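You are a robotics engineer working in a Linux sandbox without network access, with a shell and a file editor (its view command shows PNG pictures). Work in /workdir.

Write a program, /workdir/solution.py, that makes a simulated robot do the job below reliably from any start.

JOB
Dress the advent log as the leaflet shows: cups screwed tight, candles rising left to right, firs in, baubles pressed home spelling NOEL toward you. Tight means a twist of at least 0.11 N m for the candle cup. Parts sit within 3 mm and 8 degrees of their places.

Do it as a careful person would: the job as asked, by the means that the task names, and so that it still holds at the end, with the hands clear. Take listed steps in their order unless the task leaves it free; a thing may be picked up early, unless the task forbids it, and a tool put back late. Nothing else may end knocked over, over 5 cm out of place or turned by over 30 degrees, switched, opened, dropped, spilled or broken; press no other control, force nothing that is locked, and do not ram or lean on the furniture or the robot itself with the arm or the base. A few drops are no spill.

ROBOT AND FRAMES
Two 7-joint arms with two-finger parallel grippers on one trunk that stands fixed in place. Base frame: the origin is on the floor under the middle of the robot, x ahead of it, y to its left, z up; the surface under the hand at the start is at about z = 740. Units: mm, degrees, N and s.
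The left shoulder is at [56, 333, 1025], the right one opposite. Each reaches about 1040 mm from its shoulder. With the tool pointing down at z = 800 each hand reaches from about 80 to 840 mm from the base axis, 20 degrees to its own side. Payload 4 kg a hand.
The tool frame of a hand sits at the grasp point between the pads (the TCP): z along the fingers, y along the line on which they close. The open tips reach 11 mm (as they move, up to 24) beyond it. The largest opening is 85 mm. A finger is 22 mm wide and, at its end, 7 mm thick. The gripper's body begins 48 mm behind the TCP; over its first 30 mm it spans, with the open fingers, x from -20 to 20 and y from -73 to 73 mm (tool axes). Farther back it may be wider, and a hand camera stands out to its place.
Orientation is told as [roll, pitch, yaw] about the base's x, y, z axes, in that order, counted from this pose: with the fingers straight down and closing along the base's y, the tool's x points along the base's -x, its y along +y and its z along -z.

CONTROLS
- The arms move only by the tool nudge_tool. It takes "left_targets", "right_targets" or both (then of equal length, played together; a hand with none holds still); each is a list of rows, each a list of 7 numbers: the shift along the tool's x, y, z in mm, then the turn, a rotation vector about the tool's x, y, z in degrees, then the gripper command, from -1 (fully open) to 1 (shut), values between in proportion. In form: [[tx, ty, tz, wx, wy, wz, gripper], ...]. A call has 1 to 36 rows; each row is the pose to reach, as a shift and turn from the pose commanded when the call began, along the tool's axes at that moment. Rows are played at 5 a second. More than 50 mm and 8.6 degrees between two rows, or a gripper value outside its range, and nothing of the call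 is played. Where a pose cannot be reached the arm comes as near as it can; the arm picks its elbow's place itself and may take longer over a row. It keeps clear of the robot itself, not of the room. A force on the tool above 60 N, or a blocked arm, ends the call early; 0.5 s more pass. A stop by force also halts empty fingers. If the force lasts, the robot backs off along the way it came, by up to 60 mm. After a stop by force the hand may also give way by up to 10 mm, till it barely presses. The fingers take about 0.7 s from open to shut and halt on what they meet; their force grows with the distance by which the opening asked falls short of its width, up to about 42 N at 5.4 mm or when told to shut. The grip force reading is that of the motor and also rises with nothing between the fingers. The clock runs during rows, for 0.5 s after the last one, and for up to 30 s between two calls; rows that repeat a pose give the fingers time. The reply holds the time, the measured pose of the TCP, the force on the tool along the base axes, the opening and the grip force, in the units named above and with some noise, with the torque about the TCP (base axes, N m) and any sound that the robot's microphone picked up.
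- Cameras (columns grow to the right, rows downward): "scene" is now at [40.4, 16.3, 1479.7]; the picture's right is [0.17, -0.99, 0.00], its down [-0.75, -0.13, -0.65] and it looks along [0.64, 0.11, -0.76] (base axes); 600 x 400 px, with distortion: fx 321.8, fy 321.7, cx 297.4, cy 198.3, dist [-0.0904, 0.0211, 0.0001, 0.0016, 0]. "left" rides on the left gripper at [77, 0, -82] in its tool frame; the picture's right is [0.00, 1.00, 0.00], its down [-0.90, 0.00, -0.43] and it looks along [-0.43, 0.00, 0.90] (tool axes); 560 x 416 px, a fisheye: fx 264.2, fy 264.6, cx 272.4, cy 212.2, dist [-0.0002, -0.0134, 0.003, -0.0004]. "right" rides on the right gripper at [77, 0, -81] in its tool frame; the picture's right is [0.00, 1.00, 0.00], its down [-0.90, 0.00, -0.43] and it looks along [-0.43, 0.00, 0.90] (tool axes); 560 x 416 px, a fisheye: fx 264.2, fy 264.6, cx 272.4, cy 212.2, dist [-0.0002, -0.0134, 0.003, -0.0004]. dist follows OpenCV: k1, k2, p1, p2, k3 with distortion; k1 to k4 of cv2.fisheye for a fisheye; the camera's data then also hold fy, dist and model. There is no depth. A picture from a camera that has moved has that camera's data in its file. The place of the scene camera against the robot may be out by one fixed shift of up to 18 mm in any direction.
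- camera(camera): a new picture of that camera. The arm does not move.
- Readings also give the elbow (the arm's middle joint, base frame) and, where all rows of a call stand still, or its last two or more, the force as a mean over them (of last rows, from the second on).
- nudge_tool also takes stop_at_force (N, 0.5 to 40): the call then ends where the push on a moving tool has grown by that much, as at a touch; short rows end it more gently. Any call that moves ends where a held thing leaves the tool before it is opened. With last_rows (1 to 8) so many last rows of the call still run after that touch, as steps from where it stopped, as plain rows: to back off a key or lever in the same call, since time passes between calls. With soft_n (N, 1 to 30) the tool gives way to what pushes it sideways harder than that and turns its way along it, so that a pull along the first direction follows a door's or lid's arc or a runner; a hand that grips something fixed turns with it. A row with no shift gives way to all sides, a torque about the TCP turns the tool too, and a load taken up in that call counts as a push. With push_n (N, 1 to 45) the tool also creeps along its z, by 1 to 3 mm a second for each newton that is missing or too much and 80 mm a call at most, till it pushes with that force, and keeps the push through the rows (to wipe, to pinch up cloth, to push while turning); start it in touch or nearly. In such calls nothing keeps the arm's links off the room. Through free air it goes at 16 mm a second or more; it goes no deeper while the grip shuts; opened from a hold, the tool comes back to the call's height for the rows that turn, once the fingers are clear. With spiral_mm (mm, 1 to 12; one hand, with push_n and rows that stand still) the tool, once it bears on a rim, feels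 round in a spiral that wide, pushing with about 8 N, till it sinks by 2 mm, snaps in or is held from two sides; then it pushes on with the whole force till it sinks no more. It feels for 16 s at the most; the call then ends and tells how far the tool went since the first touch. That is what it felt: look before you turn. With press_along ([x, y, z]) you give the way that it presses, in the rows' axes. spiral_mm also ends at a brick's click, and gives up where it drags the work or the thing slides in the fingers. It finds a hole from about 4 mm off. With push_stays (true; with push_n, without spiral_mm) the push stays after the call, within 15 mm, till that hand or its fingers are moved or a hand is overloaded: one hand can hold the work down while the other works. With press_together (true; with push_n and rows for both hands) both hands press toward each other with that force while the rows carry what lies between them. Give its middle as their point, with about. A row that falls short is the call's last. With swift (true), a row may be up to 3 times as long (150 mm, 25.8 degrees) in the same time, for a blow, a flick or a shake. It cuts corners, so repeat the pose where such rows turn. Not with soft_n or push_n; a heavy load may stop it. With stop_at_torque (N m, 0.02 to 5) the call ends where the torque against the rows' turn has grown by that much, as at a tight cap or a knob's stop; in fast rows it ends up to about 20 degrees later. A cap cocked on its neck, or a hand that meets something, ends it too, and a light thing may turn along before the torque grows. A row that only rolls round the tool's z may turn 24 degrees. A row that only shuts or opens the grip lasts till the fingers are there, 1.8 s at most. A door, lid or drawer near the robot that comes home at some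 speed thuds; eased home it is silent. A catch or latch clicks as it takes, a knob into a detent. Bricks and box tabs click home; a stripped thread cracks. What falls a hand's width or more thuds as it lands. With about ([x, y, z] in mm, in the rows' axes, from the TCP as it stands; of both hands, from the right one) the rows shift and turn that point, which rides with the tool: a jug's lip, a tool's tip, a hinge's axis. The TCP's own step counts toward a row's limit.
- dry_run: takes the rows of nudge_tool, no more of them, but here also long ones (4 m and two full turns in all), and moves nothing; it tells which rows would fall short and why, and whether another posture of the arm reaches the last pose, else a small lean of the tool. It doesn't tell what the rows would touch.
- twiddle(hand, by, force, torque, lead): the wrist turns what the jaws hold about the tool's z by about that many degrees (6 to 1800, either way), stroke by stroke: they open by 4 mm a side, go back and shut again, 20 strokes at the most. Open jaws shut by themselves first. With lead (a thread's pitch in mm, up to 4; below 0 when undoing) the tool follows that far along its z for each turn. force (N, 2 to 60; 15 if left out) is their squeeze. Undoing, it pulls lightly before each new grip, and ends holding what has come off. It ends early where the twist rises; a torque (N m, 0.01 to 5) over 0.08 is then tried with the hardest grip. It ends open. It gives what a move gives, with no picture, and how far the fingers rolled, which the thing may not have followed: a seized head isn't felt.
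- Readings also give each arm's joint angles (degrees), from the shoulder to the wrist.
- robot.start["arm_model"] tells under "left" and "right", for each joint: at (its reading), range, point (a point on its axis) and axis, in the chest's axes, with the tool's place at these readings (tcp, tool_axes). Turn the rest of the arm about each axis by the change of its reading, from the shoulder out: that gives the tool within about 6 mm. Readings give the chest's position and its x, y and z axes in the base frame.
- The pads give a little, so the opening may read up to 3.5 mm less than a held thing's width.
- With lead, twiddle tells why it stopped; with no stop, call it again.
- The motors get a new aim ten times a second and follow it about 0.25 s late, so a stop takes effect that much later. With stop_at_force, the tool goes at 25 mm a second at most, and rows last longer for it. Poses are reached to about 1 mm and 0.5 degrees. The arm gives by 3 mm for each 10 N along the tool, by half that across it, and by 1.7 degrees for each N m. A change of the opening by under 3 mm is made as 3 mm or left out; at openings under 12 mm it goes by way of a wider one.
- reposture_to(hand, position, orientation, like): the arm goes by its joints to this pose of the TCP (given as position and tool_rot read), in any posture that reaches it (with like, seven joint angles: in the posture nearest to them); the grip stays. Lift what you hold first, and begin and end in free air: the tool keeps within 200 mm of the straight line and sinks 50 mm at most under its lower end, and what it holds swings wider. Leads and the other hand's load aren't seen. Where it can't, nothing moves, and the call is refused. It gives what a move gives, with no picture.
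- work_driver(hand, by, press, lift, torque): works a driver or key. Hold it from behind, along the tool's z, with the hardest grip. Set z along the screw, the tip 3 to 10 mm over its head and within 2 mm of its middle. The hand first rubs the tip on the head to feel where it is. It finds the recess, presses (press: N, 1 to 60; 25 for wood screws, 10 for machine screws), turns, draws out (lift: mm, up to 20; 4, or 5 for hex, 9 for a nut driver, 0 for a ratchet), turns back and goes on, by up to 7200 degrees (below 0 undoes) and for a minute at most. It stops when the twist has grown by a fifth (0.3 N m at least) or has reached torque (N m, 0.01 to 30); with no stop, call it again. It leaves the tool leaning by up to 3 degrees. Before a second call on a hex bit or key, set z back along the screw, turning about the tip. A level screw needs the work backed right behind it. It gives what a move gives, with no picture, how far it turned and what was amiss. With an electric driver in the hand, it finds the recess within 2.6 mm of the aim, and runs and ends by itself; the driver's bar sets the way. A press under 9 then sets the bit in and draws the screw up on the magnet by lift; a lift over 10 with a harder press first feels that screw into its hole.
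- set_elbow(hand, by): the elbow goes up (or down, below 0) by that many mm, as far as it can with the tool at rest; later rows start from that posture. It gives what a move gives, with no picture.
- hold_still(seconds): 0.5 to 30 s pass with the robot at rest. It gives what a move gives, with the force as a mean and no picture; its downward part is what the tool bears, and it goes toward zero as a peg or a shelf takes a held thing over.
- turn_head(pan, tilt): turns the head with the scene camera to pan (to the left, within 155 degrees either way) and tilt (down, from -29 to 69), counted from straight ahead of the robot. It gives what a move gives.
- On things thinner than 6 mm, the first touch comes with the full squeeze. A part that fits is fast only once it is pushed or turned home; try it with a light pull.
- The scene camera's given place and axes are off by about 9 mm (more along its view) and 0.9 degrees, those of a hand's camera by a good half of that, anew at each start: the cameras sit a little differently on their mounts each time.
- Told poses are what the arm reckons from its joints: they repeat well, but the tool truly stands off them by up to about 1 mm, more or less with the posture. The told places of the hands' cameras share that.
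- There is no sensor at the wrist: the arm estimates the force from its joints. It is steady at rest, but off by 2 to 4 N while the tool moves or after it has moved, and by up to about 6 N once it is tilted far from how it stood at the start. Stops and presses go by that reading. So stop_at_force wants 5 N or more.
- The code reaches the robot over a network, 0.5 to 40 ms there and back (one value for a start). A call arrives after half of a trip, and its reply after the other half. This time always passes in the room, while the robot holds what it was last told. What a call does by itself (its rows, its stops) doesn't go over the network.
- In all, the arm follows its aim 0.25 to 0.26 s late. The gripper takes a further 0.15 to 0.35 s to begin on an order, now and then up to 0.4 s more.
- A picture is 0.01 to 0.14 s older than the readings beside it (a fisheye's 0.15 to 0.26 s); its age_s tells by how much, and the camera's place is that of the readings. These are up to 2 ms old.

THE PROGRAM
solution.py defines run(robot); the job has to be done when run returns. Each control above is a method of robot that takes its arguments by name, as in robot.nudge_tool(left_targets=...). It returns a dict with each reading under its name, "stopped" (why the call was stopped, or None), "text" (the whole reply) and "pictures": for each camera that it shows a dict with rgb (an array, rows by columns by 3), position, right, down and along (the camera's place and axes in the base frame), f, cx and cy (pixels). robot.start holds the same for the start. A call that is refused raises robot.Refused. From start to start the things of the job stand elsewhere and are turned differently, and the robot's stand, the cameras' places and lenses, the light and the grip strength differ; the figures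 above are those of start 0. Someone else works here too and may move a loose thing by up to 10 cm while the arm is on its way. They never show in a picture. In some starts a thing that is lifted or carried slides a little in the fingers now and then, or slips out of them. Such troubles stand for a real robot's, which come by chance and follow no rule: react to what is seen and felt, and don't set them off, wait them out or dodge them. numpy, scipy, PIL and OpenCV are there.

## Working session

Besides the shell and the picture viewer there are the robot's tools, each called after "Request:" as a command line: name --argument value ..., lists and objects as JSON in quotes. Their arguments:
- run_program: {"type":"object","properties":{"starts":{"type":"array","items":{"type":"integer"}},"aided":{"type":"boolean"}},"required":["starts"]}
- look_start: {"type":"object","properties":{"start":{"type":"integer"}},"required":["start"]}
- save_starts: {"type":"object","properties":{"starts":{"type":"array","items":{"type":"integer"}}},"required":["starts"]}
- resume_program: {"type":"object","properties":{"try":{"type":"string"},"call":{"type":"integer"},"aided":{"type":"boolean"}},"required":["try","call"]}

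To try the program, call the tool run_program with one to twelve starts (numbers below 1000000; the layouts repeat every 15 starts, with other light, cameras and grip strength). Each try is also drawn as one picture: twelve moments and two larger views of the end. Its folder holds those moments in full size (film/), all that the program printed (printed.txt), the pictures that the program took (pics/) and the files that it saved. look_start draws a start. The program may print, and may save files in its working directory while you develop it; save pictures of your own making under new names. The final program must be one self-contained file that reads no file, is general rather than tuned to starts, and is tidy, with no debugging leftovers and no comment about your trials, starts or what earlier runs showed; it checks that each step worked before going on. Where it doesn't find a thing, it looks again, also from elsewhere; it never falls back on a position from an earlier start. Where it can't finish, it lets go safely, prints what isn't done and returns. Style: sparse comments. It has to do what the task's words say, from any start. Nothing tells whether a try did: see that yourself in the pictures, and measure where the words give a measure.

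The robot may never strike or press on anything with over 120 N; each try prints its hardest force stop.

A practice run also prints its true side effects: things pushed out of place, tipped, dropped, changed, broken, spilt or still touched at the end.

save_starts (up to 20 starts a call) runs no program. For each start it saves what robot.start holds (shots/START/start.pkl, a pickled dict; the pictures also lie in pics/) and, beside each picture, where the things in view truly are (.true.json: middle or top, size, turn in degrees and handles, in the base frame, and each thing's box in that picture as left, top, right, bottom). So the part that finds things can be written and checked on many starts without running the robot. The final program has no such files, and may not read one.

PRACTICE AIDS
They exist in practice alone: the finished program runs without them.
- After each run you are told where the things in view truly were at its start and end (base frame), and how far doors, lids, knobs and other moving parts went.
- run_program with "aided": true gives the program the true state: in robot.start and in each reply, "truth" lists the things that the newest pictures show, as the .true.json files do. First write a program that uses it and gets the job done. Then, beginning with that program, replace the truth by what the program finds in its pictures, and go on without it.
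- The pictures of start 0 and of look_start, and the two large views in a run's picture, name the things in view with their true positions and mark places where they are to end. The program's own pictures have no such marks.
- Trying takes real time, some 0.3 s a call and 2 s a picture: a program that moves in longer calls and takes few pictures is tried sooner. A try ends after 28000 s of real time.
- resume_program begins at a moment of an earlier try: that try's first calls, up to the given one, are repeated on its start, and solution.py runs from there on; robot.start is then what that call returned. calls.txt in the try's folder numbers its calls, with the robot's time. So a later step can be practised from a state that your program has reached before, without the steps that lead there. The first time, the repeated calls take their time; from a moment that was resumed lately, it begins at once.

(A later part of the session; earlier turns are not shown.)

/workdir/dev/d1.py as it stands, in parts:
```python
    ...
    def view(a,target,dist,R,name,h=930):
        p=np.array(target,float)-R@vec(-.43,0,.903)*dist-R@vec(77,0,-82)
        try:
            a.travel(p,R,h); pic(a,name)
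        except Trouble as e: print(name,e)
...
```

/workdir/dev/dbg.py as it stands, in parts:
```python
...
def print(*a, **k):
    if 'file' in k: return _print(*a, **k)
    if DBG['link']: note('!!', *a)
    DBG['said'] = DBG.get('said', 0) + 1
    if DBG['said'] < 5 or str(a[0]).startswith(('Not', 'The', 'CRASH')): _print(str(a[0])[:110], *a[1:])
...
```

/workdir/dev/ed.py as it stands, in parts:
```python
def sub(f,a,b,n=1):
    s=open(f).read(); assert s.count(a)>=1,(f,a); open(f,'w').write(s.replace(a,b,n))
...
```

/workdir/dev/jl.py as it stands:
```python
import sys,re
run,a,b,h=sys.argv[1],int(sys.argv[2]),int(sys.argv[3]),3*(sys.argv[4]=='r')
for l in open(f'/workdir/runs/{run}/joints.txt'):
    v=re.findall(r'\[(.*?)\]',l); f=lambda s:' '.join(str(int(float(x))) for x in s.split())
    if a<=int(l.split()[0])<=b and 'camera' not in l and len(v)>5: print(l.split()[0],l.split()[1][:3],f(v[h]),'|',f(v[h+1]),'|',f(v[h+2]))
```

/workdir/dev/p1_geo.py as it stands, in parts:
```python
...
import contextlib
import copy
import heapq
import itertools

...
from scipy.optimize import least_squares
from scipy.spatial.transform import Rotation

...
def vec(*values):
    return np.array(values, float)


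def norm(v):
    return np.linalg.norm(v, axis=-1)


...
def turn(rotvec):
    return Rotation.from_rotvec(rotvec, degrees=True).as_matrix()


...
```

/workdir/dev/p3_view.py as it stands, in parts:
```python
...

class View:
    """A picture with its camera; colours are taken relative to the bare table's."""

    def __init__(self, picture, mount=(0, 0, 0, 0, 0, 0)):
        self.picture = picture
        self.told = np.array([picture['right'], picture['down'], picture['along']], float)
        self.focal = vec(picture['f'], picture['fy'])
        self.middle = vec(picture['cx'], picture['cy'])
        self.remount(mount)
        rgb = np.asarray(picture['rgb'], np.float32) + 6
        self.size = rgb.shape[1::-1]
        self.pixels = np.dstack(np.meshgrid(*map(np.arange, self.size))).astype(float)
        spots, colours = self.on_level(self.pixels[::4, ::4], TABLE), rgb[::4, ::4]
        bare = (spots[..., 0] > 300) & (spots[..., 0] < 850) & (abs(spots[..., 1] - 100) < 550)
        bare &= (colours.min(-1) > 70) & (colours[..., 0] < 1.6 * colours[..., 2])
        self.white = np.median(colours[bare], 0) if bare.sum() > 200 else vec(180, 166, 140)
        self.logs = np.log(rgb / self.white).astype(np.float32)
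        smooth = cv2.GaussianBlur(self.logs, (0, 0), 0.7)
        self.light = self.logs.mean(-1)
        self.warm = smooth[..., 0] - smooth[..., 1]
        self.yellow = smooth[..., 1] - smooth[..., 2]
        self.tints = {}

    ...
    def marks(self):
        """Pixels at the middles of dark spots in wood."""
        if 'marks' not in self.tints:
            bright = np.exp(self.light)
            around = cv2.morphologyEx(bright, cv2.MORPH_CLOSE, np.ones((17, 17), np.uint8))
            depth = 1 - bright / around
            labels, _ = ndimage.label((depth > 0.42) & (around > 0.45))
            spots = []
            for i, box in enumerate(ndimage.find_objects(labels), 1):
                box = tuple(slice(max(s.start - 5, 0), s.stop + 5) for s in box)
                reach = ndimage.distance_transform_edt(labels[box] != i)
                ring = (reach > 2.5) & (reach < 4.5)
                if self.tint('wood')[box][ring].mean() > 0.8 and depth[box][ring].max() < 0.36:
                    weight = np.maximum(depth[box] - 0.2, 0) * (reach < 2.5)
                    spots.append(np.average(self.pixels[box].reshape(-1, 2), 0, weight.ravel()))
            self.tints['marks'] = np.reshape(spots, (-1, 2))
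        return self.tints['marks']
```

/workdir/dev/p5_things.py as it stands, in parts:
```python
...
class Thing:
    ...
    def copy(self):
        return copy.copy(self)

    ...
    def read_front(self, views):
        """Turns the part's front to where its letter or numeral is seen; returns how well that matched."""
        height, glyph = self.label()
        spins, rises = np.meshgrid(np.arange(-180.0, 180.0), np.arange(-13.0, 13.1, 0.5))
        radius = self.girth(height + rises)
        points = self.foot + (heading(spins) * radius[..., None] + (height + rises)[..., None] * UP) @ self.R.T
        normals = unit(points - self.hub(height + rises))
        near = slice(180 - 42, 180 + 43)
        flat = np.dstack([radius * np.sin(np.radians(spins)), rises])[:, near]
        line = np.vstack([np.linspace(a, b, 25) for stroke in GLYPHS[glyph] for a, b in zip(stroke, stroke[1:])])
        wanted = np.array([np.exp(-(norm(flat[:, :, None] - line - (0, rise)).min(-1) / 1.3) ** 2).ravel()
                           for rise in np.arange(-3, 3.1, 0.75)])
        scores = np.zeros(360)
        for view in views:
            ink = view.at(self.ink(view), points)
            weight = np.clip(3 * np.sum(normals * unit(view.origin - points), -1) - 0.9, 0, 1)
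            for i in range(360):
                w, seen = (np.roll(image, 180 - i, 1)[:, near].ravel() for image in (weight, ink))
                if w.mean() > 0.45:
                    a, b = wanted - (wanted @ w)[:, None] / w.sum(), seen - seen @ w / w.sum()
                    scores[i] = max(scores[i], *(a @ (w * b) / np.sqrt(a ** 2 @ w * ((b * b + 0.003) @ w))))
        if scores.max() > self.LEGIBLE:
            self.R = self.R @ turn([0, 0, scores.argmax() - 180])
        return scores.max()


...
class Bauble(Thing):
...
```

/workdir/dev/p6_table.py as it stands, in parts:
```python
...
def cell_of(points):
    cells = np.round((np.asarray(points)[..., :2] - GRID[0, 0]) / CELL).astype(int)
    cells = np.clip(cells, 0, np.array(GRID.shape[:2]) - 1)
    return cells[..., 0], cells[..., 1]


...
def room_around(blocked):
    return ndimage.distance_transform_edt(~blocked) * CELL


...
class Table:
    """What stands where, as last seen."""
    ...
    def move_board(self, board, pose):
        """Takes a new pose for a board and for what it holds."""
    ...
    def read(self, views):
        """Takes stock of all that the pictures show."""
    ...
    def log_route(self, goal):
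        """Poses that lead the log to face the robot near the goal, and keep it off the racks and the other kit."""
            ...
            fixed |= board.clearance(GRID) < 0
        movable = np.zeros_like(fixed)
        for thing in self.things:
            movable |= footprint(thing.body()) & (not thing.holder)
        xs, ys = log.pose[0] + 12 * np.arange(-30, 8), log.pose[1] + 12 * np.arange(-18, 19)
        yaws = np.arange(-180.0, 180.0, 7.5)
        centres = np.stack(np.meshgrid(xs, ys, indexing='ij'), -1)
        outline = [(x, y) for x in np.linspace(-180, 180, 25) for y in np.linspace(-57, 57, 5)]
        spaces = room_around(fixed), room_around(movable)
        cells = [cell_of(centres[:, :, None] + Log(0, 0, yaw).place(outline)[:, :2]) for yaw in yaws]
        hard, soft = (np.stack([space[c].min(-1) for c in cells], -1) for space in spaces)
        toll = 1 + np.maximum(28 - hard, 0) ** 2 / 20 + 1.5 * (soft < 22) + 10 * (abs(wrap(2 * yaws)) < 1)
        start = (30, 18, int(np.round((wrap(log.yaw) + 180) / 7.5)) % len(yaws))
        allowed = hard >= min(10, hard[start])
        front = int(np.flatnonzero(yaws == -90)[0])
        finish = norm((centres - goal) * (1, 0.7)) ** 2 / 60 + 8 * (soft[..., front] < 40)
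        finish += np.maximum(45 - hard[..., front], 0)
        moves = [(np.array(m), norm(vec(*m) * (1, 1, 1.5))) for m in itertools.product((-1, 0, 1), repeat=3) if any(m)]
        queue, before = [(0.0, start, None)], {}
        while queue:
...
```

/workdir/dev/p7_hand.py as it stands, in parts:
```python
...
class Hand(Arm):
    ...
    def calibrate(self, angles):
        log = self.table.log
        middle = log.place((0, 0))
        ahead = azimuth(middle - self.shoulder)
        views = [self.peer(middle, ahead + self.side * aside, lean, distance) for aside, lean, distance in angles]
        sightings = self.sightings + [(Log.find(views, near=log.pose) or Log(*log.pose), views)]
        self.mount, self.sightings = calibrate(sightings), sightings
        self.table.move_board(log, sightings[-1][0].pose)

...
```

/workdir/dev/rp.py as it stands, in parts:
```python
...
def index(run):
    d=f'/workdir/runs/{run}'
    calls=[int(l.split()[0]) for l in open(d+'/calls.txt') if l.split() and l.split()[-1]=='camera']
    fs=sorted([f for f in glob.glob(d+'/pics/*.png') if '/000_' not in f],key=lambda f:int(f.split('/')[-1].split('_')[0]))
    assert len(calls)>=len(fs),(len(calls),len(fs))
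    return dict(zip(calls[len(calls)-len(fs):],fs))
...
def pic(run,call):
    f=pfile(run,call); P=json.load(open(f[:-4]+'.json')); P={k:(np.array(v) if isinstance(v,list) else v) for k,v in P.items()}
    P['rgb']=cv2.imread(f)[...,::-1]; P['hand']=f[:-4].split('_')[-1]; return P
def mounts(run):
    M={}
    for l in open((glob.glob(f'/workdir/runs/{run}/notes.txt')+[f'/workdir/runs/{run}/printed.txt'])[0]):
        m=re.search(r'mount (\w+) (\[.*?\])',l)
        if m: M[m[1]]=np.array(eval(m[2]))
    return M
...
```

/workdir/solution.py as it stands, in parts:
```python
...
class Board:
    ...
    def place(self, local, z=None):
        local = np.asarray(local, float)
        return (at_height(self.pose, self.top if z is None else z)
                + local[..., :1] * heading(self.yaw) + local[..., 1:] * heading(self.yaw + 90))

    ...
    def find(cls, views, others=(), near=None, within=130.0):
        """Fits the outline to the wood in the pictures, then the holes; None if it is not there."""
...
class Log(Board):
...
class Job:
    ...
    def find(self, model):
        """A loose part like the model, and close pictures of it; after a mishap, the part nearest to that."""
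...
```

Request:
run_program --starts '[60,61,62,63,64,65,66,67,68,69,70,71]'

```text
start 60: the program ran to its end; ended at 1648 s after 589 calls; force stops 0; side effects: none; picture: runs/023_start60/film.png
truly, at the start (base frame, mm): birch log middle [650.0, 55.0, 768.0], turned -123.0 degrees; advent candle middle [719.0, -250.0, 775.0], turned -90.0 degrees; advent candle middle [783.0, -186.0, 783.0], turned -90.0 degrees; advent candle middle [719.0, -186.0, 790.0], turned -90.0 degrees; advent candle middle [783.0, -250.0, 798.0], turned -90.0 degrees; flat fir middle [768.0, 393.0, 794.0], turned -88.0 degrees; flat fir middle [771.0, 313.0, 794.0], turned -88.0 degrees; candle cup middle [557.0, -175.0, 754.0], turned -95.0 degrees; letter bauble middle [688.0, 316.0, 779.0], turned -88.0 degrees; candle cup middle [437.0, -261.0, 754.0], turned 57.0 degrees; letter bauble middle [482.0, 368.0, 757.0], turned -128.0 degrees; candle cup middle [630.0, -174.0, 754.0], turned -52.0 degrees; letter bauble middle [642.0, 470.0, 757.0], turned 6.0 degrees; candle cup middle [647.0, -247.0, 754.0], turned 112.0 degrees; letter bauble middle [412.0, 253.0, 757.0], turned 101.0 degrees; pick rack middle [687.0, 351.0, 750.0], turned -88.0 degrees
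truly, at the end (base frame, mm): birch log middle [494.0, 58.0, 768.0], turned -90.0 degrees; advent candle middle [524.0, 156.0, 830.0], turned -91.0 degrees; advent candle middle [523.0, 90.0, 838.0], turned -88.0 degrees; advent candle middle [523.0, 25.0, 845.0], turned -91.0 degrees; advent candle middle [523.0, -41.0, 853.0], turned -90.0 degrees; flat fir middle [493.0, -95.0, 819.0], turned 90.0 degrees; flat fir middle [494.0, 209.0, 819.0], turned -90.0 degrees; candle cup middle [524.0, 90.0, 799.0], turned -93.0 degrees; letter bauble middle [464.0, 157.0, 805.0], turned -90.0 degrees; candle cup middle [524.0, 156.0, 799.0], turned 58.0 degrees; letter bauble middle [464.0, 91.0, 805.0], turned -90.0 degrees; candle cup middle [524.0, 24.0, 799.0], turned -49.0 degrees; letter bauble middle [464.0, 25.0, 805.0], turned -89.0 degrees; candle cup middle [523.0, -42.0, 799.0], turned 100.0 degrees; letter bauble middle [463.0, -41.0, 805.0], turned -91.0 degrees
The log is dressed.

start 61: the program ran to its end; ended at 1857 s after 666 calls; force stops 0; side effects: none; picture: runs/023_start61/film.png
truly, at the start (base frame, mm): birch log middle [716.0, -80.0, 768.0], turned -92.0 degrees; advent candle middle [710.0, -416.0, 775.0], turned -82.0 degrees; advent candle middle [764.0, -344.0, 783.0], turned -82.0 degrees; advent candle middle [701.0, -353.0, 790.0], turned -82.0 degrees; advent candle middle [773.0, -407.0, 798.0], turned -82.0 degrees; flat fir middle [765.0, 281.0, 794.0], turned -89.0 degrees; flat fir middle [767.0, 201.0, 794.0], turned -89.0 degrees; candle cup middle [493.0, -261.0, 754.0], turned 17.0 degrees; letter bauble middle [685.0, 204.0, 779.0], turned -89.0 degrees; candle cup middle [531.0, -410.0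, 754.0], turned -36.0 degrees; letter bauble middle [399.0, 130.0, 757.0], turned -76.0 degrees; candle cup middle [581.0, -208.0, 754.0], turned 107.0 degrees; letter bauble middle [618.0, 319.0, 765.0], turned 132.0 degrees; candle cup middle [627.0, -311.0, 754.0], turned -89.0 degrees; letter bauble middle [513.0, 71.0, 757.0], turned -101.0 degrees; pick rack middle [684.0, 239.0, 750.0], turned -89.0 degrees
truly, at the end (base frame, mm): birch log middle [489.0, -57.0, 768.0], turned -90.0 degrees; advent candle middle [519.0, 41.0, 830.0], turned -91.0 degrees; advent candle middle [518.0, -24.0, 838.0], turned -90.0 degrees; advent candle middle [518.0, -90.0, 845.0], turned -88.0 degrees; advent candle middle [519.0, -157.0, 853.0], turned -91.0 degrees; flat fir middle [488.0, -209.0, 819.0], turned 90.0 degrees; flat fir middle [489.0, 95.0, 819.0], turned -90.0 degrees; candle cup middle [519.0, -24.0, 799.0], turned 18.0 degrees; letter bauble middle [459.0, 42.0, 805.0], turned -90.0 degrees; candle cup middle [519.0, -90.0, 799.0], turned -34.0 degrees; letter bauble middle [459.0, -24.0, 805.0], turned -90.0 degrees; candle cup middle [519.0, 42.0, 799.0], turned 107.0 degrees; letter bauble middle [459.0, -90.0, 805.0], turned -88.0 degrees; candle cup middle [519.0, -156.0, 799.0], turned -88.0 degrees; letter bauble middle [459.0, -156.0, 805.0], turned -90.0 degrees; tree topper middle [555.0, 620.0, 781.0], turned -90.0 degrees
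The log is dressed.

start 62: the program ran to its end; ended at 1807 s after 652 calls; force stops 0; side effects: none; picture: runs/023_start62/film.png
truly, at the start (base frame, mm): birch log middle [629.0, 49.0, 768.0], turned 51.0 degrees; advent candle middle [723.0, -271.0, 775.0], turned -87.0 degrees; advent candle middle [784.0, -204.0, 783.0], turned -87.0 degrees; advent candle middle [720.0, -207.0, 790.0], turned -87.0 degrees; advent candle middle [787.0, -268.0, 798.0], turned -87.0 degrees; flat fir middle [747.0, 355.0, 794.0], turned -90.0 degrees; flat fir middle [747.0, 275.0, 794.0], turned -90.0 degrees; candle cup middle [530.0, -226.0, 754.0], turned 62.0 degrees; letter bauble middle [665.0, 280.0, 779.0], turned -90.0 degrees; candle cup middle [473.0, -297.0, 754.0], turned -106.0 degrees; letter bauble middle [497.0, 313.0, 757.0], turned 74.0 degrees; candle cup middle [593.0, -173.0, 754.0], turned -77.0 degrees; letter bauble middle [715.0, 424.0, 757.0], turned 0.0 degrees; candle cup middle [652.0, -237.0, 754.0], turned -84.0 degrees; letter bauble middle [590.0, 280.0, 779.0], turned -90.0 degrees; candle rack middle [753.0, -238.0, 748.0], turned -87.0 degrees
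truly, at the end (base frame, mm): birch log middle [472.0, 27.0, 768.0], turned -90.0 degrees; advent candle middle [503.0, 125.0, 830.0], turned -93.0 degrees; advent candle middle [502.0, 60.0, 838.0], turned -89.0 degrees; advent candle middle [502.0, -7.0, 845.0], turned -88.0 degrees; advent candle middle [501.0, -72.0, 853.0], turned -90.0 degrees; flat fir middle [471.0, -126.0, 819.0], turned 90.0 degrees; flat fir middle [473.0, 179.0, 819.0], turned -91.0 degrees; candle cup middle [502.0, 59.0, 799.0], turned 63.0 degrees; letter bauble middle [443.0, 126.0, 805.0], turned -92.0 degrees; candle cup middle [503.0, 125.0, 799.0], turned -105.0 degrees; letter bauble middle [442.0, 60.0, 805.0], turned -90.0 degrees; candle cup middle [502.0, -7.0, 799.0], turned -75.0 degrees; letter bauble middle [442.0, -6.0, 805.0], turned -89.0 degrees; candle cup middle [501.0, -73.0, 799.0], turned -92.0 degrees; letter bauble middle [441.0, -72.0, 805.0], turned -91.0 degrees
The log is dressed.

start 63: the program ran to its end; ended at 1846 s after 668 calls; force stops 0; side effects: none; picture: runs/023_start63/film.png
truly, at the start (base frame, mm): birch log middle [710.0, 21.0, 768.0], turned -86.0 degrees; advent candle middle [698.0, -290.0, 775.0], turned -86.0 degrees; advent candle middle [758.0, -222.0, 783.0], turned -86.0 degrees; advent candle middle [694.0, -226.0, 790.0], turned -86.0 degrees; advent candle middle [762.0, -286.0, 798.0], turned -86.0 degrees; flat fir middle [793.0, 375.0, 794.0], turned -92.0 degrees; flat fir middle [791.0, 295.0, 794.0], turned -92.0 degrees; candle cup middle [461.0, -236.0, 754.0], turned 152.0 degrees; letter bauble middle [709.0, 302.0, 779.0], turned -92.0 degrees; candle cup middle [410.0, -315.0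, 754.0], turned -84.0 degrees; letter bauble middle [484.0, 372.0, 757.0], turned -179.0 degrees; candle cup middle [491.0, -165.0, 754.0], turned 142.0 degrees; letter bauble middle [711.0, 372.0, 779.0], turned -92.0 degrees; candle cup middle [603.0, -202.0, 754.0], turned -171.0 degrees; letter bauble middle [544.0, 93.0, 757.0], turned 129.0 degrees; candle rack middle [728.0, -256.0, 748.0], turned -86.0 degrees
truly, at the end (base frame, mm): birch log middle [495.0, 42.0, 768.0], turned -90.0 degrees; advent candle middle [525.0, 142.0, 830.0], turned -93.0 degrees; advent candle middle [525.0, 75.0, 838.0], turned -90.0 degrees; advent candle middle [525.0, 10.0, 845.0], turned -89.0 degrees; advent candle middle [525.0, -56.0, 853.0], turned -90.0 degrees; flat fir middle [495.0, 195.0, 819.0], turned -90.0 degrees; flat fir middle [495.0, -110.0, 819.0], turned 90.0 degrees; candle cup middle [525.0, 75.0, 799.0], turned 153.0 degrees; letter bauble middle [465.0, 141.0, 805.0], turned -90.0 degrees; candle cup middle [525.0, 141.0, 799.0], turned -83.0 degrees; letter bauble middle [465.0, 75.0, 805.0], turned -89.0 degrees; candle cup middle [525.0, 9.0, 799.0], turned 142.0 degrees; letter bauble middle [465.0, 9.0, 805.0], turned -88.0 degrees; candle cup middle [525.0, -57.0, 799.0], turned -166.0 degrees; letter bauble middle [465.0, -57.0, 805.0], turned -90.0 degrees
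cup 4: the cup is no longer where it was seen
The log is dressed.

start 64: the program did not end by itself; ended at 982 s after 298 calls; force stops 0; side effects: none; picture: runs/023_start64/film.png
truly, at the start (base frame, mm): birch log middle [697.0, -65.0, 768.0], turned -104.0 degrees; advent candle middle [751.0, -373.0, 775.0], turned -117.0 degrees; advent candle middle [837.0, -346.0, 783.0], turned -117.0 degrees; advent candle middle [780.0, -316.0, 790.0], turned -117.0 degrees; advent candle middle [808.0, -403.0, 798.0], turned -117.0 degrees; flat fir middle [747.0, 255.0, 794.0], turned -90.0 degrees; flat fir middle [747.0, 175.0, 794.0], turned -90.0 degrees; candle cup middle [539.0, -174.0, 754.0], turned 180.0 degrees; letter bauble middle [665.0, 180.0, 779.0], turned -90.0 degrees; candle cup middle [546.0, -433.0, 754.0], turned -32.0 degrees; letter bauble middle [489.0, 329.0, 757.0], turned 75.0 degrees; candle cup middle [613.0, -365.0, 754.0], turned -116.0 degrees; letter bauble middle [665.0, 250.0, 779.0], turned -90.0 degrees; candle cup middle [605.0, -307.0, 754.0], turned -107.0 degrees; letter bauble middle [379.0, 156.0, 757.0], turned 100.0 degrees; tree topper middle [555.0, 620.0, 781.0], turned -90.0 degrees
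truly, at the end (base frame, mm): birch log middle [495.0, -77.0, 768.0], turned -91.0 degrees; advent candle middle [751.0, -373.0, 775.0], turned -117.0 degrees; advent candle middle [837.0, -346.0, 783.0], turned -117.0 degrees; advent candle middle [524.0, -110.0, 845.0], turned -89.0 degrees; advent candle middle [522.0, -176.0, 853.0], turned -92.0 degrees; flat fir middle [747.0, 255.0, 794.0], turned -90.0 degrees; flat fir middle [747.0, 175.0, 794.0], turned -90.0 degrees; candle cup middle [527.0, 21.0, 799.0], turned -179.0 degrees; letter bauble middle [665.0, 180.0, 779.0], turned -90.0 degrees; candle cup middle [524.0, -110.0, 799.0], turned -35.0 degrees; letter bauble middle [489.0, 329.0, 757.0], turned 75.0 degrees; candle cup middle [526.0, -44.0, 799.0], turned -105.0 degrees; letter bauble middle [665.0, 250.0, 779.0], turned -90.0 degrees; candle cup middle [522.0, -176.0, 799.0], turned -106.0 degrees; letter bauble middle [379.0, 156.0, 757.0], turned 100.0 degrees; candle rack middle [794.0, -360.0, 748.0], turned -117.0 degrees
cup 2: the right fingers closed to 0 mm instead of 30 mm

start 65: the program ran to its end; ended at 3014 s after 1282 calls; force stops 0; side effects: none; picture: runs/023_start65/film.png
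truly, at the start (base frame, mm): birch log middle [702.0, -83.0, 768.0], turned 104.0 degrees; advent candle middle [707.0, -401.0, 775.0], turned -80.0 degrees; advent candle middle [759.0, -327.0, 783.0], turned -80.0 degrees; advent candle middle [696.0, -338.0, 790.0], turned -80.0 degrees; advent candle middle [770.0, -390.0, 798.0], turned -80.0 degrees; flat fir middle [752.0, 251.0, 794.0], turned -91.0 degrees; flat fir middle [751.0, 171.0, 794.0], turned -91.0 degrees; candle cup middle [551.0, -186.0, 754.0], turned 163.0 degrees; letter bauble middle [669.0, 177.0, 779.0], turned -91.0 degrees; candle cup middle [422.0, -327.0, 754.0], turned 60.0 degrees; letter bauble middle [472.0, 312.0, 757.0], turned 94.0 degrees; candle cup middle [545.0, -293.0, 754.0], turned -106.0 degrees; letter bauble middle [626.0, 303.0, 763.0], turned 125.0 degrees; candle cup middle [606.0, -353.0, 754.0], turned -103.0 degrees; letter bauble middle [485.0, 131.0, 757.0], turned 108.0 degrees; pick rack middle [669.0, 212.0, 750.0], turned -91.0 degrees
truly, at the end (base frame, mm): birch log middle [485.0, -78.0, 768.0], turned -90.0 degrees; advent candle middle [514.0, 21.0, 830.0], turned -89.0 degrees; advent candle middle [514.0, -45.0, 838.0], turned -88.0 degrees; advent candle middle [515.0, -110.0, 845.0], turned -86.0 degrees; advent candle middle [515.0, -177.0, 853.0], turned -88.0 degrees; flat fir middle [486.0, -230.0, 819.0], turned 91.0 degrees; flat fir middle [483.0, 74.0, 819.0], turned -89.0 degrees; candle cup middle [514.0, -45.0, 799.0], turned 166.0 degrees; letter bauble middle [454.0, 21.0, 805.0], turned -88.0 degrees; candle cup middle [515.0, -111.0, 799.0], turned 61.0 degrees; letter bauble middle [454.0, -45.0, 805.0], turned -87.0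 degrees; candle cup middle [515.0, -177.0, 799.0], turned -103.0 degrees; letter bauble middle [455.0, -111.0, 805.0], turned -86.0 degrees; candle cup middle [514.0, 21.0, 799.0], turned -101.0 degrees; letter bauble middle [455.0, -177.0, 805.0], turned -89.0 degrees; tree topper middle [555.0, 620.0, 781.0], turned -90.0 degrees
placing the log: the cup is no longer where it was seen
fir 2: the fir does not go in
bauble 2: the bauble does not go in
The log is dressed.

start 66: the program ran to its end; ended at 2126 s after 785 calls; force stops 0; side effects: none; picture: runs/023_start66/film.png
truly, at the start (base frame, mm): birch log middle [675.0, -79.0, 768.0], turned 117.0 degrees; advent candle middle [720.0, -424.0, 775.0], turned -90.0 degrees; advent candle middle [784.0, -360.0, 783.0], turned -90.0 degrees; advent candle middle [720.0, -360.0, 790.0], turned -90.0 degrees; advent candle middle [784.0, -424.0, 798.0], turned -90.0 degrees; flat fir middle [765.0, 254.0, 794.0], turned -90.0 degrees; flat fir middle [765.0, 174.0, 794.0], turned -90.0 degrees; candle cup middle [425.0, -304.0, 754.0], turned -111.0 degrees; letter bauble middle [683.0, 180.0, 779.0], turned -90.0 degrees; candle cup middle [463.0, -362.0, 754.0], turned -50.0 degrees; letter bauble middle [538.0, 359.0, 757.0], turned 38.0 degrees; candle cup middle [536.0, -310.0, 754.0], turned -164.0 degrees; letter bauble middle [719.0, 315.0, 763.0], turned 117.0 degrees; candle cup middle [638.0, -397.0, 754.0], turned -36.0 degrees; letter bauble middle [382.0, 124.0, 757.0], turned 156.0 degrees; pick rack middle [683.0, 215.0, 750.0], turned -90.0 degrees
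truly, at the end (base frame, mm): birch log middle [482.0, -67.0, 768.0], turned -91.0 degrees; advent candle middle [514.0, 31.0, 830.0], turned -92.0 degrees; advent candle middle [512.0, -35.0, 838.0], turned -93.0 degrees; advent candle middle [510.0, -101.0, 845.0], turned -91.0 degrees; advent candle middle [509.0, -167.0, 853.0], turned -93.0 degrees; flat fir middle [478.0, -220.0, 819.0], turned 89.0 degrees; flat fir middle [485.0, 84.0, 819.0], turned -91.0 degrees; candle cup middle [514.0, 31.0, 799.0], turned -109.0 degrees; letter bauble middle [454.0, 32.0, 805.0], turned -92.0 degrees; candle cup middle [512.0, -35.0, 799.0], turned -48.0 degrees; letter bauble middle [452.0, -34.0, 805.0], turned -92.0 degrees; candle cup middle [511.0, -101.0, 799.0], turned -165.0 degrees; letter bauble middle [451.0, -100.0, 805.0], turned -91.0 degrees; candle cup middle [509.0, -167.0, 799.0], turned -36.0 degrees; letter bauble middle [449.0, -166.0, 805.0], turned -92.0 degrees; tree topper middle [555.0, 620.0, 781.0], turned -90.0 degrees
bauble 2: the left hand fell short of [549. 366. 769.]
The log is dressed.

start 67: the program ran to its end; ended at 2062 s after 779 calls; force stops 0; side effects: none; picture: runs/023_start67/film.png
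truly, at the start (base frame, mm): birch log middle [680.0, 49.0, 768.0], turned -90.0 degrees; advent candle middle [752.0, -278.0, 775.0], turned -87.0 degrees; advent candle middle [813.0, -211.0, 783.0], turned -87.0 degrees; advent candle middle [749.0, -214.0, 790.0], turned -87.0 degrees; advent candle middle [816.0, -275.0, 798.0], turned -87.0 degrees; flat fir middle [758.0, 397.0, 794.0], turned -106.0 degrees; flat fir middle [737.0, 320.0, 794.0], turned -106.0 degrees; candle cup middle [537.0, -16.0, 754.0], turned -169.0 degrees; letter bauble middle [590.0, 151.0, 757.0], turned 81.0 degrees; candle cup middle [482.0, -165.0, 754.0], turned -101.0 degrees; letter bauble middle [414.0, 254.0, 757.0], turned -37.0 degrees; candle cup middle [586.0, -156.0, 754.0], turned -141.0 degrees; letter bauble middle [678.0, 414.0, 779.0], turned -106.0 degrees; candle cup middle [594.0, -220.0, 754.0], turned -1.0 degrees; letter bauble middle [491.0, 215.0, 757.0], turned -95.0 degrees; pick rack middle [669.0, 380.0, 750.0], turned -106.0 degrees
truly, at the end (base frame, mm): birch log middle [487.0, 61.0, 768.0], turned -90.0 degrees; advent candle middle [518.0, 160.0, 830.0], turned -92.0 degrees; advent candle middle [517.0, 94.0, 838.0], turned -91.0 degrees; advent candle middle [517.0, 28.0, 845.0], turned -91.0 degrees; advent candle middle [516.0, -38.0, 853.0], turned -92.0 degrees; flat fir middle [488.0, 213.0, 819.0], turned -90.0 degrees; flat fir middle [487.0, -91.0, 819.0], turned 90.0 degrees; candle cup middle [517.0, 94.0, 799.0], turned -167.0 degrees; letter bauble middle [458.0, 160.0, 805.0], turned -90.0 degrees; candle cup middle [518.0, 160.0, 799.0], turned -99.0 degrees; letter bauble middle [457.0, 94.0, 805.0], turned -91.0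 degrees; candle cup middle [517.0, 28.0, 799.0], turned -140.0 degrees; letter bauble middle [457.0, 28.0, 805.0], turned -90.0 degrees; candle cup middle [517.0, -38.0, 799.0], turned 0.0 degrees; letter bauble middle [457.0, -38.0, 805.0], turned -91.0 degrees
placing the log: the cup did not come up
The log is dressed.

start 68: the program ran to its end; ended at 1825 s after 711 calls; force stops 0; side effects: none; picture: runs/023_start68/film.png
truly, at the start (base frame, mm): birch log middle [671.0, 33.0, 768.0], turned -84.0 degrees; advent candle middle [741.0, -320.0, 775.0], turned -91.0 degrees; advent candle middle [806.0, -257.0, 783.0], turned -91.0 degrees; advent candle middle [742.0, -256.0, 790.0], turned -91.0 degrees; advent candle middle [805.0, -321.0, 798.0], turned -91.0 degrees; flat fir middle [779.0, 352.0, 794.0], turned -87.0 degrees; flat fir middle [783.0, 273.0, 794.0], turned -87.0 degrees; candle cup middle [421.0, -37.0, 754.0], turned -57.0 degrees; letter bauble middle [701.0, 274.0, 779.0], turned -87.0 degrees; candle cup middle [403.0, -182.0, 754.0], turned 148.0 degrees; letter bauble middle [483.0, 351.0, 757.0], turned -136.0 degrees; candle cup middle [508.0, -103.0, 754.0], turned -90.0 degrees; letter bauble middle [697.0, 344.0, 779.0], turned -87.0 degrees; candle cup middle [472.0, -245.0, 754.0], turned -178.0 degrees; letter bauble middle [517.0, 156.0, 757.0], turned -13.0 degrees; pick rack middle [699.0, 309.0, 750.0], turned -87.0 degrees
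truly, at the end (base frame, mm): birch log middle [490.0, 21.0, 768.0], turned -90.0 degrees; advent candle middle [519.0, 120.0, 830.0], turned -93.0 degrees; advent candle middle [520.0, 54.0, 838.0], turned -89.0 degrees; advent candle middle [519.0, -12.0, 845.0], turned -91.0 degrees; advent candle middle [519.0, -78.0, 853.0], turned -91.0 degrees; flat fir middle [490.0, -131.0, 819.0], turned 90.0 degrees; flat fir middle [490.0, 173.0, 819.0], turned -90.0 degrees; candle cup middle [519.0, 120.0, 799.0], turned -56.0 degrees; letter bauble middle [459.0, 120.0, 805.0], turned -90.0 degrees; candle cup middle [520.0, 54.0, 799.0], turned 146.0 degrees; letter bauble middle [460.0, 54.0, 805.0], turned -90.0 degrees; candle cup middle [520.0, -78.0, 799.0], turned -85.0 degrees; letter bauble middle [460.0, -12.0, 805.0], turned -89.0 degrees; candle cup middle [520.0, -12.0, 799.0], turned -176.0 degrees; letter bauble middle [460.0, -78.0, 805.0], turned -91.0 degrees
The log is dressed.

start 69: the program ran to its end; ended at 1662 s after 585 calls; force stops 0; side effects: none; picture: runs/023_start69/film.png
truly, at the start (base frame, mm): birch log middle [691.0, 18.0, 768.0], turned -79.0 degrees; advent candle middle [781.0, -308.0, 775.0], turned -86.0 degrees; advent candle middle [840.0, -240.0, 783.0], turned -86.0 degrees; advent candle middle [776.0, -244.0, 790.0], turned -86.0 degrees; advent candle middle [845.0, -303.0, 798.0], turned -86.0 degrees; flat fir middle [760.0, 340.0, 794.0], turned -91.0 degrees; flat fir middle [759.0, 260.0, 794.0], turned -91.0 degrees; candle cup middle [551.0, -297.0, 754.0], turned -160.0 degrees; letter bauble middle [677.0, 267.0, 779.0], turned -91.0 degrees; candle cup middle [368.0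, -328.0, 754.0], turned -126.0 degrees; letter bauble middle [443.0, 373.0, 757.0], turned -83.0 degrees; candle cup middle [532.0, -150.0, 754.0], turned -94.0 degrees; letter bauble middle [724.0, 421.0, 757.0], turned -9.0 degrees; candle cup middle [559.0, -241.0, 754.0], turned -63.0 degrees; letter bauble middle [532.0, 90.0, 757.0], turned -140.0 degrees; pick rack middle [678.0, 301.0, 750.0], turned -91.0 degrees
truly, at the end (base frame, mm): birch log middle [488.0, 18.0, 768.0], turned -90.0 degrees; advent candle middle [518.0, 117.0, 830.0], turned -89.0 degrees; advent candle middle [518.0, 51.0, 838.0], turned -87.0 degrees; advent candle middle [517.0, -15.0, 845.0], turned -87.0 degrees; advent candle middle [517.0, -80.0, 853.0], turned -88.0 degrees; flat fir middle [487.0, -133.0, 819.0], turned 90.0 degrees; flat fir middle [488.0, 171.0, 819.0], turned -90.0 degrees; candle cup middle [517.0, -15.0, 799.0], turned -138.0 degrees; letter bauble middle [458.0, 117.0, 805.0], turned -89.0 degrees; candle cup middle [518.0, 117.0, 799.0], turned -125.0 degrees; letter bauble middle [458.0, 51.0, 805.0], turned -87.0 degrees; candle cup middle [518.0, 51.0, 799.0], turned -91.0 degrees; letter bauble middle [457.0, -15.0, 805.0], turned -88.0 degrees; candle cup middle [517.0, -81.0, 799.0], turned -60.0 degrees; letter bauble middle [457.0, -81.0, 805.0], turned -89.0 degrees
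The log is dressed.

start 70: the program ran to its end; ended at 1852 s after 637 calls; force stops 0; side effects: none; picture: runs/023_start70/film.png
truly, at the start (base frame, mm): birch log middle [611.0, -59.0, 768.0], turned 54.0 degrees; advent candle middle [705.0, -432.0, 775.0], turned -85.0 degrees; advent candle middle [763.0, -363.0, 783.0], turned -85.0 degrees; advent candle middle [699.0, -369.0, 790.0], turned -85.0 degrees; advent candle middle [768.0, -427.0, 798.0], turned -85.0 degrees; flat fir middle [747.0, 255.0, 794.0], turned -90.0 degrees; flat fir middle [747.0, 175.0, 794.0], turned -90.0 degrees; candle cup middle [506.0, -274.0, 754.0], turned -90.0 degrees; letter bauble middle [665.0, 180.0, 779.0], turned -90.0 degrees; candle cup middle [531.0, -368.0, 754.0], turned -160.0 degrees; letter bauble middle [420.0, 215.0, 757.0], turned -97.0 degrees; candle cup middle [675.0, -296.0, 754.0], turned 74.0 degrees; letter bauble middle [642.0, 317.0, 757.0], turned -69.0 degrees; candle cup middle [624.0, -382.0, 754.0], turned -93.0 degrees; letter bauble middle [590.0, 180.0, 779.0], turned -90.0 degrees; pick rack middle [665.0, 215.0, 750.0], turned -90.0 degrees
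truly, at the end (base frame, mm): birch log middle [481.0, -75.0, 768.0], turned -88.0 degrees; advent candle middle [507.0, 24.0, 830.0], turned -89.0 degrees; advent candle middle [509.0, -41.0, 838.0], turned -88.0 degrees; advent candle middle [512.0, -107.0, 845.0], turned -85.0 degrees; advent candle middle [514.0, -173.0, 853.0], turned -88.0 degrees; flat fir middle [485.0, -228.0, 819.0], turned 92.0 degrees; flat fir middle [476.0, 77.0, 819.0], turned -88.0 degrees; candle cup middle [507.0, 25.0, 799.0], turned -88.0 degrees; letter bauble middle [447.0, 23.0, 805.0], turned -89.0 degrees; candle cup middle [509.0, -41.0, 799.0], turned -160.0 degrees; letter bauble middle [449.0, -43.0, 805.0], turned -88.0 degrees; candle cup middle [514.0, -173.0, 799.0], turned 75.0 degrees; letter bauble middle [452.0, -109.0, 805.0], turned -88.0 degrees; candle cup middle [512.0, -107.0, 799.0], turned -91.0 degrees; letter bauble middle [454.0, -175.0, 805.0], turned -89.0 degrees; tree topper middle [555.0, 620.0, 781.0], turned -90.0 degrees
The log is dressed.

start 71: the program ran to its end; ended at 1853 s after 678 calls; force stops 0; side effects: none; picture: runs/023_start71/film.png
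truly, at the start (base frame, mm): birch log middle [637.0, 19.0, 768.0], turned -98.0 degrees; advent candle middle [695.0, -329.0, 775.0], turned -84.0 degrees; advent candle middle [752.0, -259.0, 783.0], turned -84.0 degrees; advent candle middle [689.0, -266.0, 790.0], turned -84.0 degrees; advent candle middle [759.0, -323.0, 798.0], turned -84.0 degrees; flat fir middle [787.0, 379.0, 794.0], turned -94.0 degrees; flat fir middle [782.0, 299.0, 794.0], turned -94.0 degrees; candle cup middle [516.0, -158.0, 754.0], turned -63.0 degrees; letter bauble middle [700.0, 310.0, 779.0], turned -94.0 degrees; candle cup middle [555.0, -357.0, 754.0], turned 155.0 degrees; letter bauble middle [407.0, 364.0, 757.0], turned 24.0 degrees; candle cup middle [584.0, -225.0, 754.0], turned -85.0 degrees; letter bauble middle [705.0, 380.0, 779.0], turned -94.0 degrees; candle cup middle [528.0, -263.0, 754.0], turned -102.0 degrees; letter bauble middle [478.0, 171.0, 757.0], turned 145.0 degrees; candle rack middle [724.0, -294.0, 748.0], turned -84.0 degrees
truly, at the end (base frame, mm): birch log middle [493.0, 18.0, 768.0], turned -89.0 degrees; advent candle middle [522.0, 118.0, 830.0], turned -88.0 degrees; advent candle middle [522.0, 52.0, 838.0], turned -86.0 degrees; advent candle middle [523.0, -14.0, 845.0], turned -89.0 degrees; advent candle middle [524.0, -80.0, 853.0], turned -90.0 degrees; flat fir middle [491.0, 170.0, 819.0], turned -89.0 degrees; flat fir middle [495.0, -134.0, 819.0], turned 91.0 degrees; candle cup middle [522.0, 118.0, 799.0], turned -60.0 degrees; letter bauble middle [462.0, 117.0, 805.0], turned -90.0 degrees; candle cup middle [523.0, -14.0, 799.0], turned -142.0 degrees; letter bauble middle [463.0, 51.0, 805.0], turned -90.0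 degrees; candle cup middle [524.0, -80.0, 799.0], turned -83.0 degrees; letter bauble middle [463.0, -15.0, 805.0], turned -88.0 degrees; candle cup middle [523.0, 52.0, 799.0], turned -101.0 degrees; letter bauble middle [464.0, -81.0, 805.0], turned -91.0 degrees
The log is dressed.
```

```bash
cd /workdir/runs/023_start64 && ls -la --time-style=full-iso . | head -20; cat printed.txt; tail -8 calls.txt; ls -lt --time-style=full-iso pics | head -6; for s in 60 65; do ls -l --time-style=full-iso ../023_start$s/calls.txt; done; ls -ltr --time-style=full-iso pics | sed -n 2,3p; nproc; free -g
```

```text
total 1464
drwxr-xr-x  4 agent agent    4096 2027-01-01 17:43:47.904830351 +0000 .
drwxr-xr-x 80 agent agent    4096 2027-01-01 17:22:41.700776945 +0000 ..
-rw-r--r--  1 agent agent    6441 1970-01-01 00:00:00.000000000 +0000 calls.txt
drwxr-xr-x  2 agent agent    4096 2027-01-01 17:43:45.592830253 +0000 film
-rw-r--r--  1 agent agent 1360670 1970-01-01 00:00:00.000000000 +0000 film.png
drwxr-xr-x  2 agent agent    4096 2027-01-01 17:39:15.000818840 +0000 pics
-rw-r--r--  1 agent agent      57 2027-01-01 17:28:36.631566947 +0000 printed.txt
-rw-r--r--  1 agent agent  105881 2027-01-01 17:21:56.395990956 +0000 solution.py
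cup 2: the right fingers closed to 0 mm instead of 30 mm
291 947.3 s camera
292 959.1 s nudge_tool
293 963.0 s nudge_tool
294 963.1 s camera
295 966.3 s nudge_tool
296 966.4 s camera
297 975.5 s nudge_tool
298 982.0 s nudge_tool
total 19072
-rw-r--r-- 1 agent agent    271 1970-01-01 00:00:00.000000000 +0000 000_left.json
-rw-r--r-- 1 agent agent 331940 1970-01-01 00:00:00.000000000 +0000 000_left.png
-rw-r--r-- 1 agent agent    270 1970-01-01 00:00:00.000000000 +0000 000_right.json
-rw-r--r-- 1 agent agent 271694 1970-01-01 00:00:00.000000000 +0000 000_right.png
-rw-r--r-- 1 agent agent    274 1970-01-01 00:00:00.000000000 +0000 000_scene.json
-rw-r--r-- 1 agent agent 13164 1970-01-01 00:00:00.000000000 +0000 ../023_start60/calls.txt
-rw-r--r-- 1 agent agent 29812 1970-01-01 00:00:00.000000000 +0000 ../023_start65/calls.txt
-rw-r--r-- 1 agent agent 267044 1970-01-01 00:00:00.000000000 +0000 341_right.png
-rw-r--r-- 1 agent agent    270 1970-01-01 00:00:00.000000000 +0000 341_right.json
2
               total        used        free      shared  buff/cache   available
Mem:               3           0           3           0           0           3
Swap:              0           0           0
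```

View /workdir/runs/023_start64/film.png

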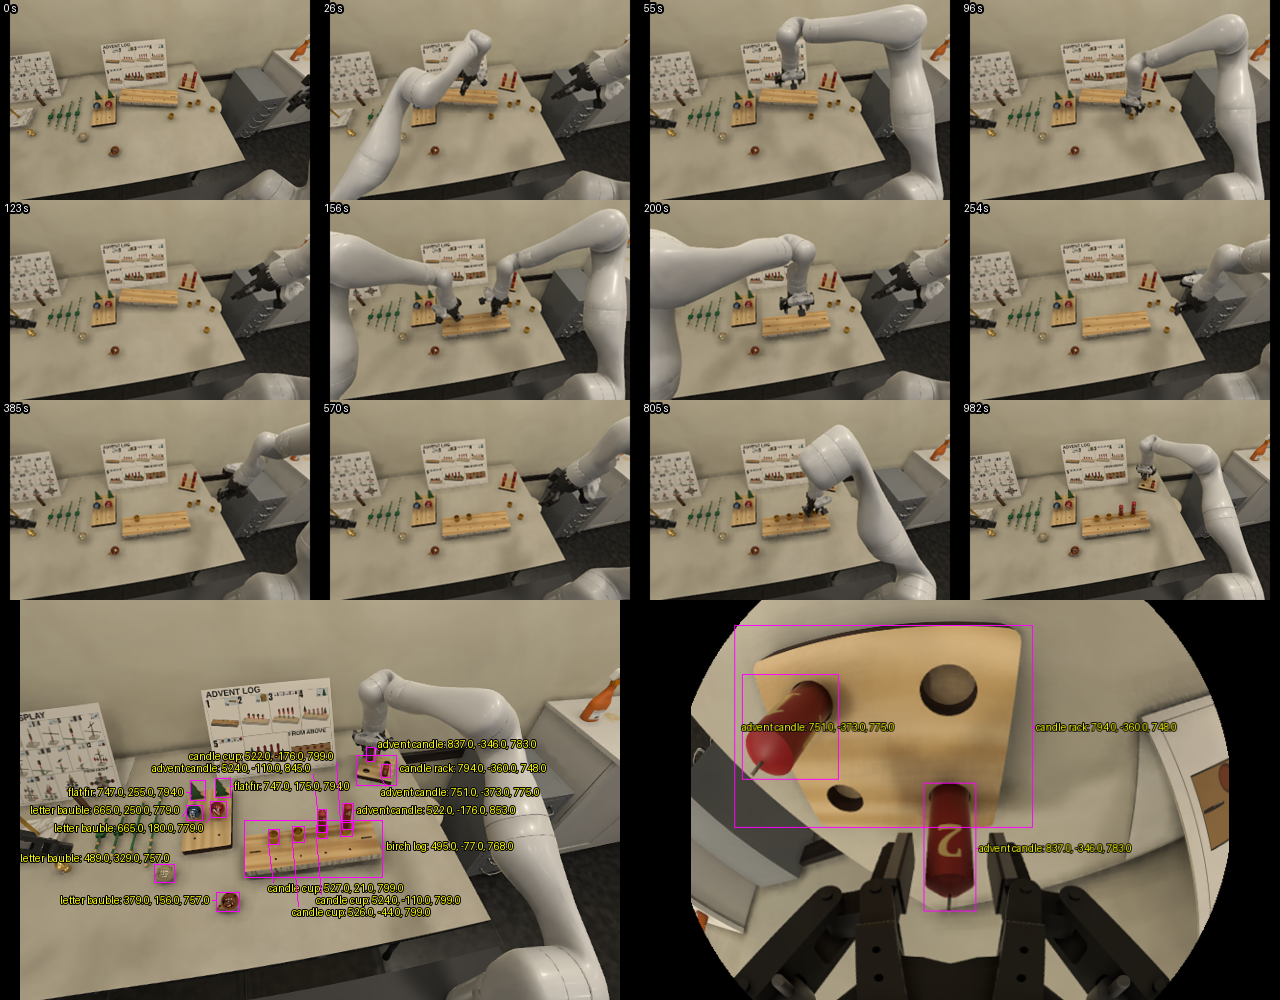

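```bash
cd /workdir/dev && sed -n 147,170p p4_boards.py; grep -n "pixels" p*.py | grep -v "^p3" | cut -c1-150; python3 jl.py 022_start51 708 722 l; grep -n "" ../runs/023_start66/printed.txt ../runs/023_start65/printed.txt
```

```text
def calibrate(sightings):
    """How a camera truly sits on its hand, from groups of pictures that each show the log at rest."""
    state = np.concatenate([np.zeros(6)] + [log.pose for log, _ in sightings])

    def misses(values):
        for (log, views), pose in zip(sightings, values[6:].reshape(-1, 3)):
            log.pose = pose
            for view in views:
                view.remount(values[:6])
        off = [(view.project(log.place(mark)) - pixel) / 0.5 for log, view, mark, pixel in seen]
        return np.concatenate(off + [values[:6] / (4, 4, 7, 0.4, 0.4, 0.4)])

    seen = []
    misses(state)
    for within in (20, 6, 3):
        seen = [(log, view, *pair) for log, views in sightings for view in views for pair in log.pairs(view, within)]
        state = least_squares(misses, state, loss='soft_l1', f_scale=1.5).x
        left_over = misses(state)
    if len(seen) < 10 or np.sqrt(np.mean(left_over ** 2)) > 2:
        raise Trouble('the holes of the log were not seen well enough')
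    return state[:6]
p4_boards.py:79:        pixels = view.marks()
p4_boards.py:80:        if not len(pixels) or not len(self.marks):
p4_boards.py:82:        gaps = norm(self.place(self.marks)[:, None] - view.on_level(pixels, self.top))
p4_boards.py:83:        return [(mark, pixels[row.argmin()]) for mark, row in zip(self.marks, gaps) if row.min() < within]
p5_things.py:184:                weight = image * (norm(view.pixels - view.project(centre)) < radius)
p5_things.py:250:        pixels = view.project(thing.body())
p5_things.py:252:        self.low = np.clip(pixels.min(0) - 18, 0, view.size).astype(int)
p5_things.py:253:        high = np.clip(pixels.max(0) + 18, 0, view.size).astype(int)
708 nud 578 341 830 | 0 52 -10 70 18 75 -154 | -1 0 0
710 nud 562 356 831 | -27 64 -54 66 37 88 -1 | 0 0 0
711 nud 550 368 830 | -37 80 -82 61 51 102 117 | 0 1 0
713 nud 550 368 804 | -37 82 -82 62 53 100 117 | 0 0 -1
714 nud 550 368 770 | -37 85 -80 62 54 98 118 | -1 0 1
715 nud 549 367 767 | -37 85 -80 63 54 97 118 | 0 0 -2
716 nud 549 368 769 | -37 85 -80 63 54 97 118 | -1 0 -2
717 nud 550 368 770 | -37 85 -79 62 54 98 118 | -1 0 2
718 nud 550 368 770 | -37 85 -79 62 54 98 118 | -1 0 2
719 nud 549 367 795 | -37 83 -80 62 52 99 118 | 0 -1 -1
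720 set 549 367 795 | -31 69 -47 62 25 87 134 | 0 0 0
721 nud 610 246 844 | 16 55 -17 68 42 80 46 | -1 2 -1
../runs/023_start66/printed.txt:1:bauble 2: the left hand fell short of [549. 366. 769.]
../runs/023_start66/printed.txt:2:The log is dressed.
../runs/023_start65/printed.txt:1:placing the log: the cup is no longer where it was seen
../runs/023_start65/printed.txt:2:fir 2: the fir does not go in
../runs/023_start65/printed.txt:3:bauble 2: the bauble does not go in
../runs/023_start65/printed.txt:4:The log is dressed.
```

```bash
cd /workdir/dev && cat > /tmp/e.py <<'EOF'
from ed import *
sub('p1_geo.py',"import copy\n","import copy\nimport functools\n")
sub('p1_geo.py',"from scipy.spatial.transform","from scipy.spatial import KDTree\nfrom scipy.spatial.transform")
sub('p3_view.py','''class View:
''','''@functools.cache
def pixel_grid(size):
    return np.dstack(np.meshgrid(*map(np.arange, size))).astype(float)


class View:
''')
sub('p3_view.py',"np.dstack(np.meshgrid(*map(np.arange, self.size))).astype(float)","pixel_grid(self.size)")
sub('p3_view.py',"""        return self.tints['marks']
""","""        return self.tints['marks']

    def strip(self):
        \"\"\"Frees the images; the camera and the marks stay.\"\"\"
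        self.tints = {'marks': self.marks()}
        self.logs = self.light = self.warm = self.yellow = None
        return self
""")
sub('p7_hand.py',"""        sightings = self.sightings + [(Log.find(views, near=log.pose) or Log(*log.pose), views)]
""","""        seen = Log.find(views, near=log.pose) or Log(*log.pose)
        sightings = self.sightings + [(seen, [view.strip() for view in views])]
""")
sub('p7_hand.py',"self.table.move_board(log, sightings[-1][0].pose)","self.table.move_board(log, seen.pose)")
sub('p6_table.py',"""        spaces = room_around(fixed), room_around(movable)
        cells = [cell_of(centres[:, :, None] + Log(0, 0, yaw).place(outline)[:, :2]) for yaw in yaws]
        hard, soft = (np.stack([space[c].min(-1) for c in cells], -1) for space in spaces)
""","""        outlines = [Log(0, 0, yaw).place(outline)[:, :2] for yaw in yaws]
        hard, soft = (np.dstack([space[cell_of(centres[:, :, None] + points)].min(-1) for points in outlines])
                      for space in (room_around(fixed), room_around(movable)))
""")
sub('p5_things.py',"""        wanted = np.array([np.exp(-(norm(flat[:, :, None] - line - (0, rise)).min(-1) / 1.3) ** 2).ravel()
""","""        wanted = np.array([np.exp(-(KDTree(line).query(flat - (0, rise))[0] / 1.3) ** 2).ravel()
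""")
EOF
cp ../solution.py /tmp/sol_old.py; PYTHONPATH=.:$PYTHONPATH python3 /tmp/e.py; ./build.sh; sed -i 's/\[v.marks() for v in more\]/[v.strip() for v in more[1:]]/; s/more=\[V(k) for k in ks\[2:16\]\]/more=[V(ks[2])]+[V(k).strip() for k in ks[3:16]]/' y3.py; python3 y3.py; cat > y4.py <<'EOF'
import sys,importlib.util,numpy as np
from rp import *
def load(p):
    s=importlib.util.spec_from_file_location('m',p); m=importlib.util.module_from_spec(s); s.loader.exec_module(m); return m
out=[]
for m in (load('/tmp/sol_old.py'),load('/workdir/solution.py')):
    run='022_start51'; ks=sorted(index(run)); M=mounts(run); V=lambda k:(lambda P:m.View(P,M[P['hand']]))(pic(run,k))
    Vs=[V(k) for k in ks[:2]]; T=m.Table(); T.read(Vs); r=T.log_route(m.vec(490,0))
    b=m.Bauble(m.vec(452,40,815.5),'N',m.turn([0,0,180])); 
    out.append((r,[b.copy().read_front([V(k)]) for k in ks[-6:-2]]))
print(np.abs(out[0][0]-out[1][0]).max(),np.round(out[0][1],4),np.round(out[1][1],4))
EOF
python3 y4.py; ./build.sh dbg.py
```

```text
2286 /workdir/solution.py
bare now 12 peak 12 MB
numpy now 28 peak 27 MB
imports now 92 peak 92 MB
2 views now 118 peak 118 MB
read now 141 peak 152 MB
view MB 16.773364
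route now 146 peak 152 MB
14 more views now 160 peak 172 MB
heights now 170 peak 176 MB
read_front now 170 peak 176 MB
circle now 157 peak 176 MB
0.0 [0.7333 0.6977 0.7725 0.755 ] [0.7333 0.6977 0.7725 0.755 ]
2364 /workdir/solution.py
```

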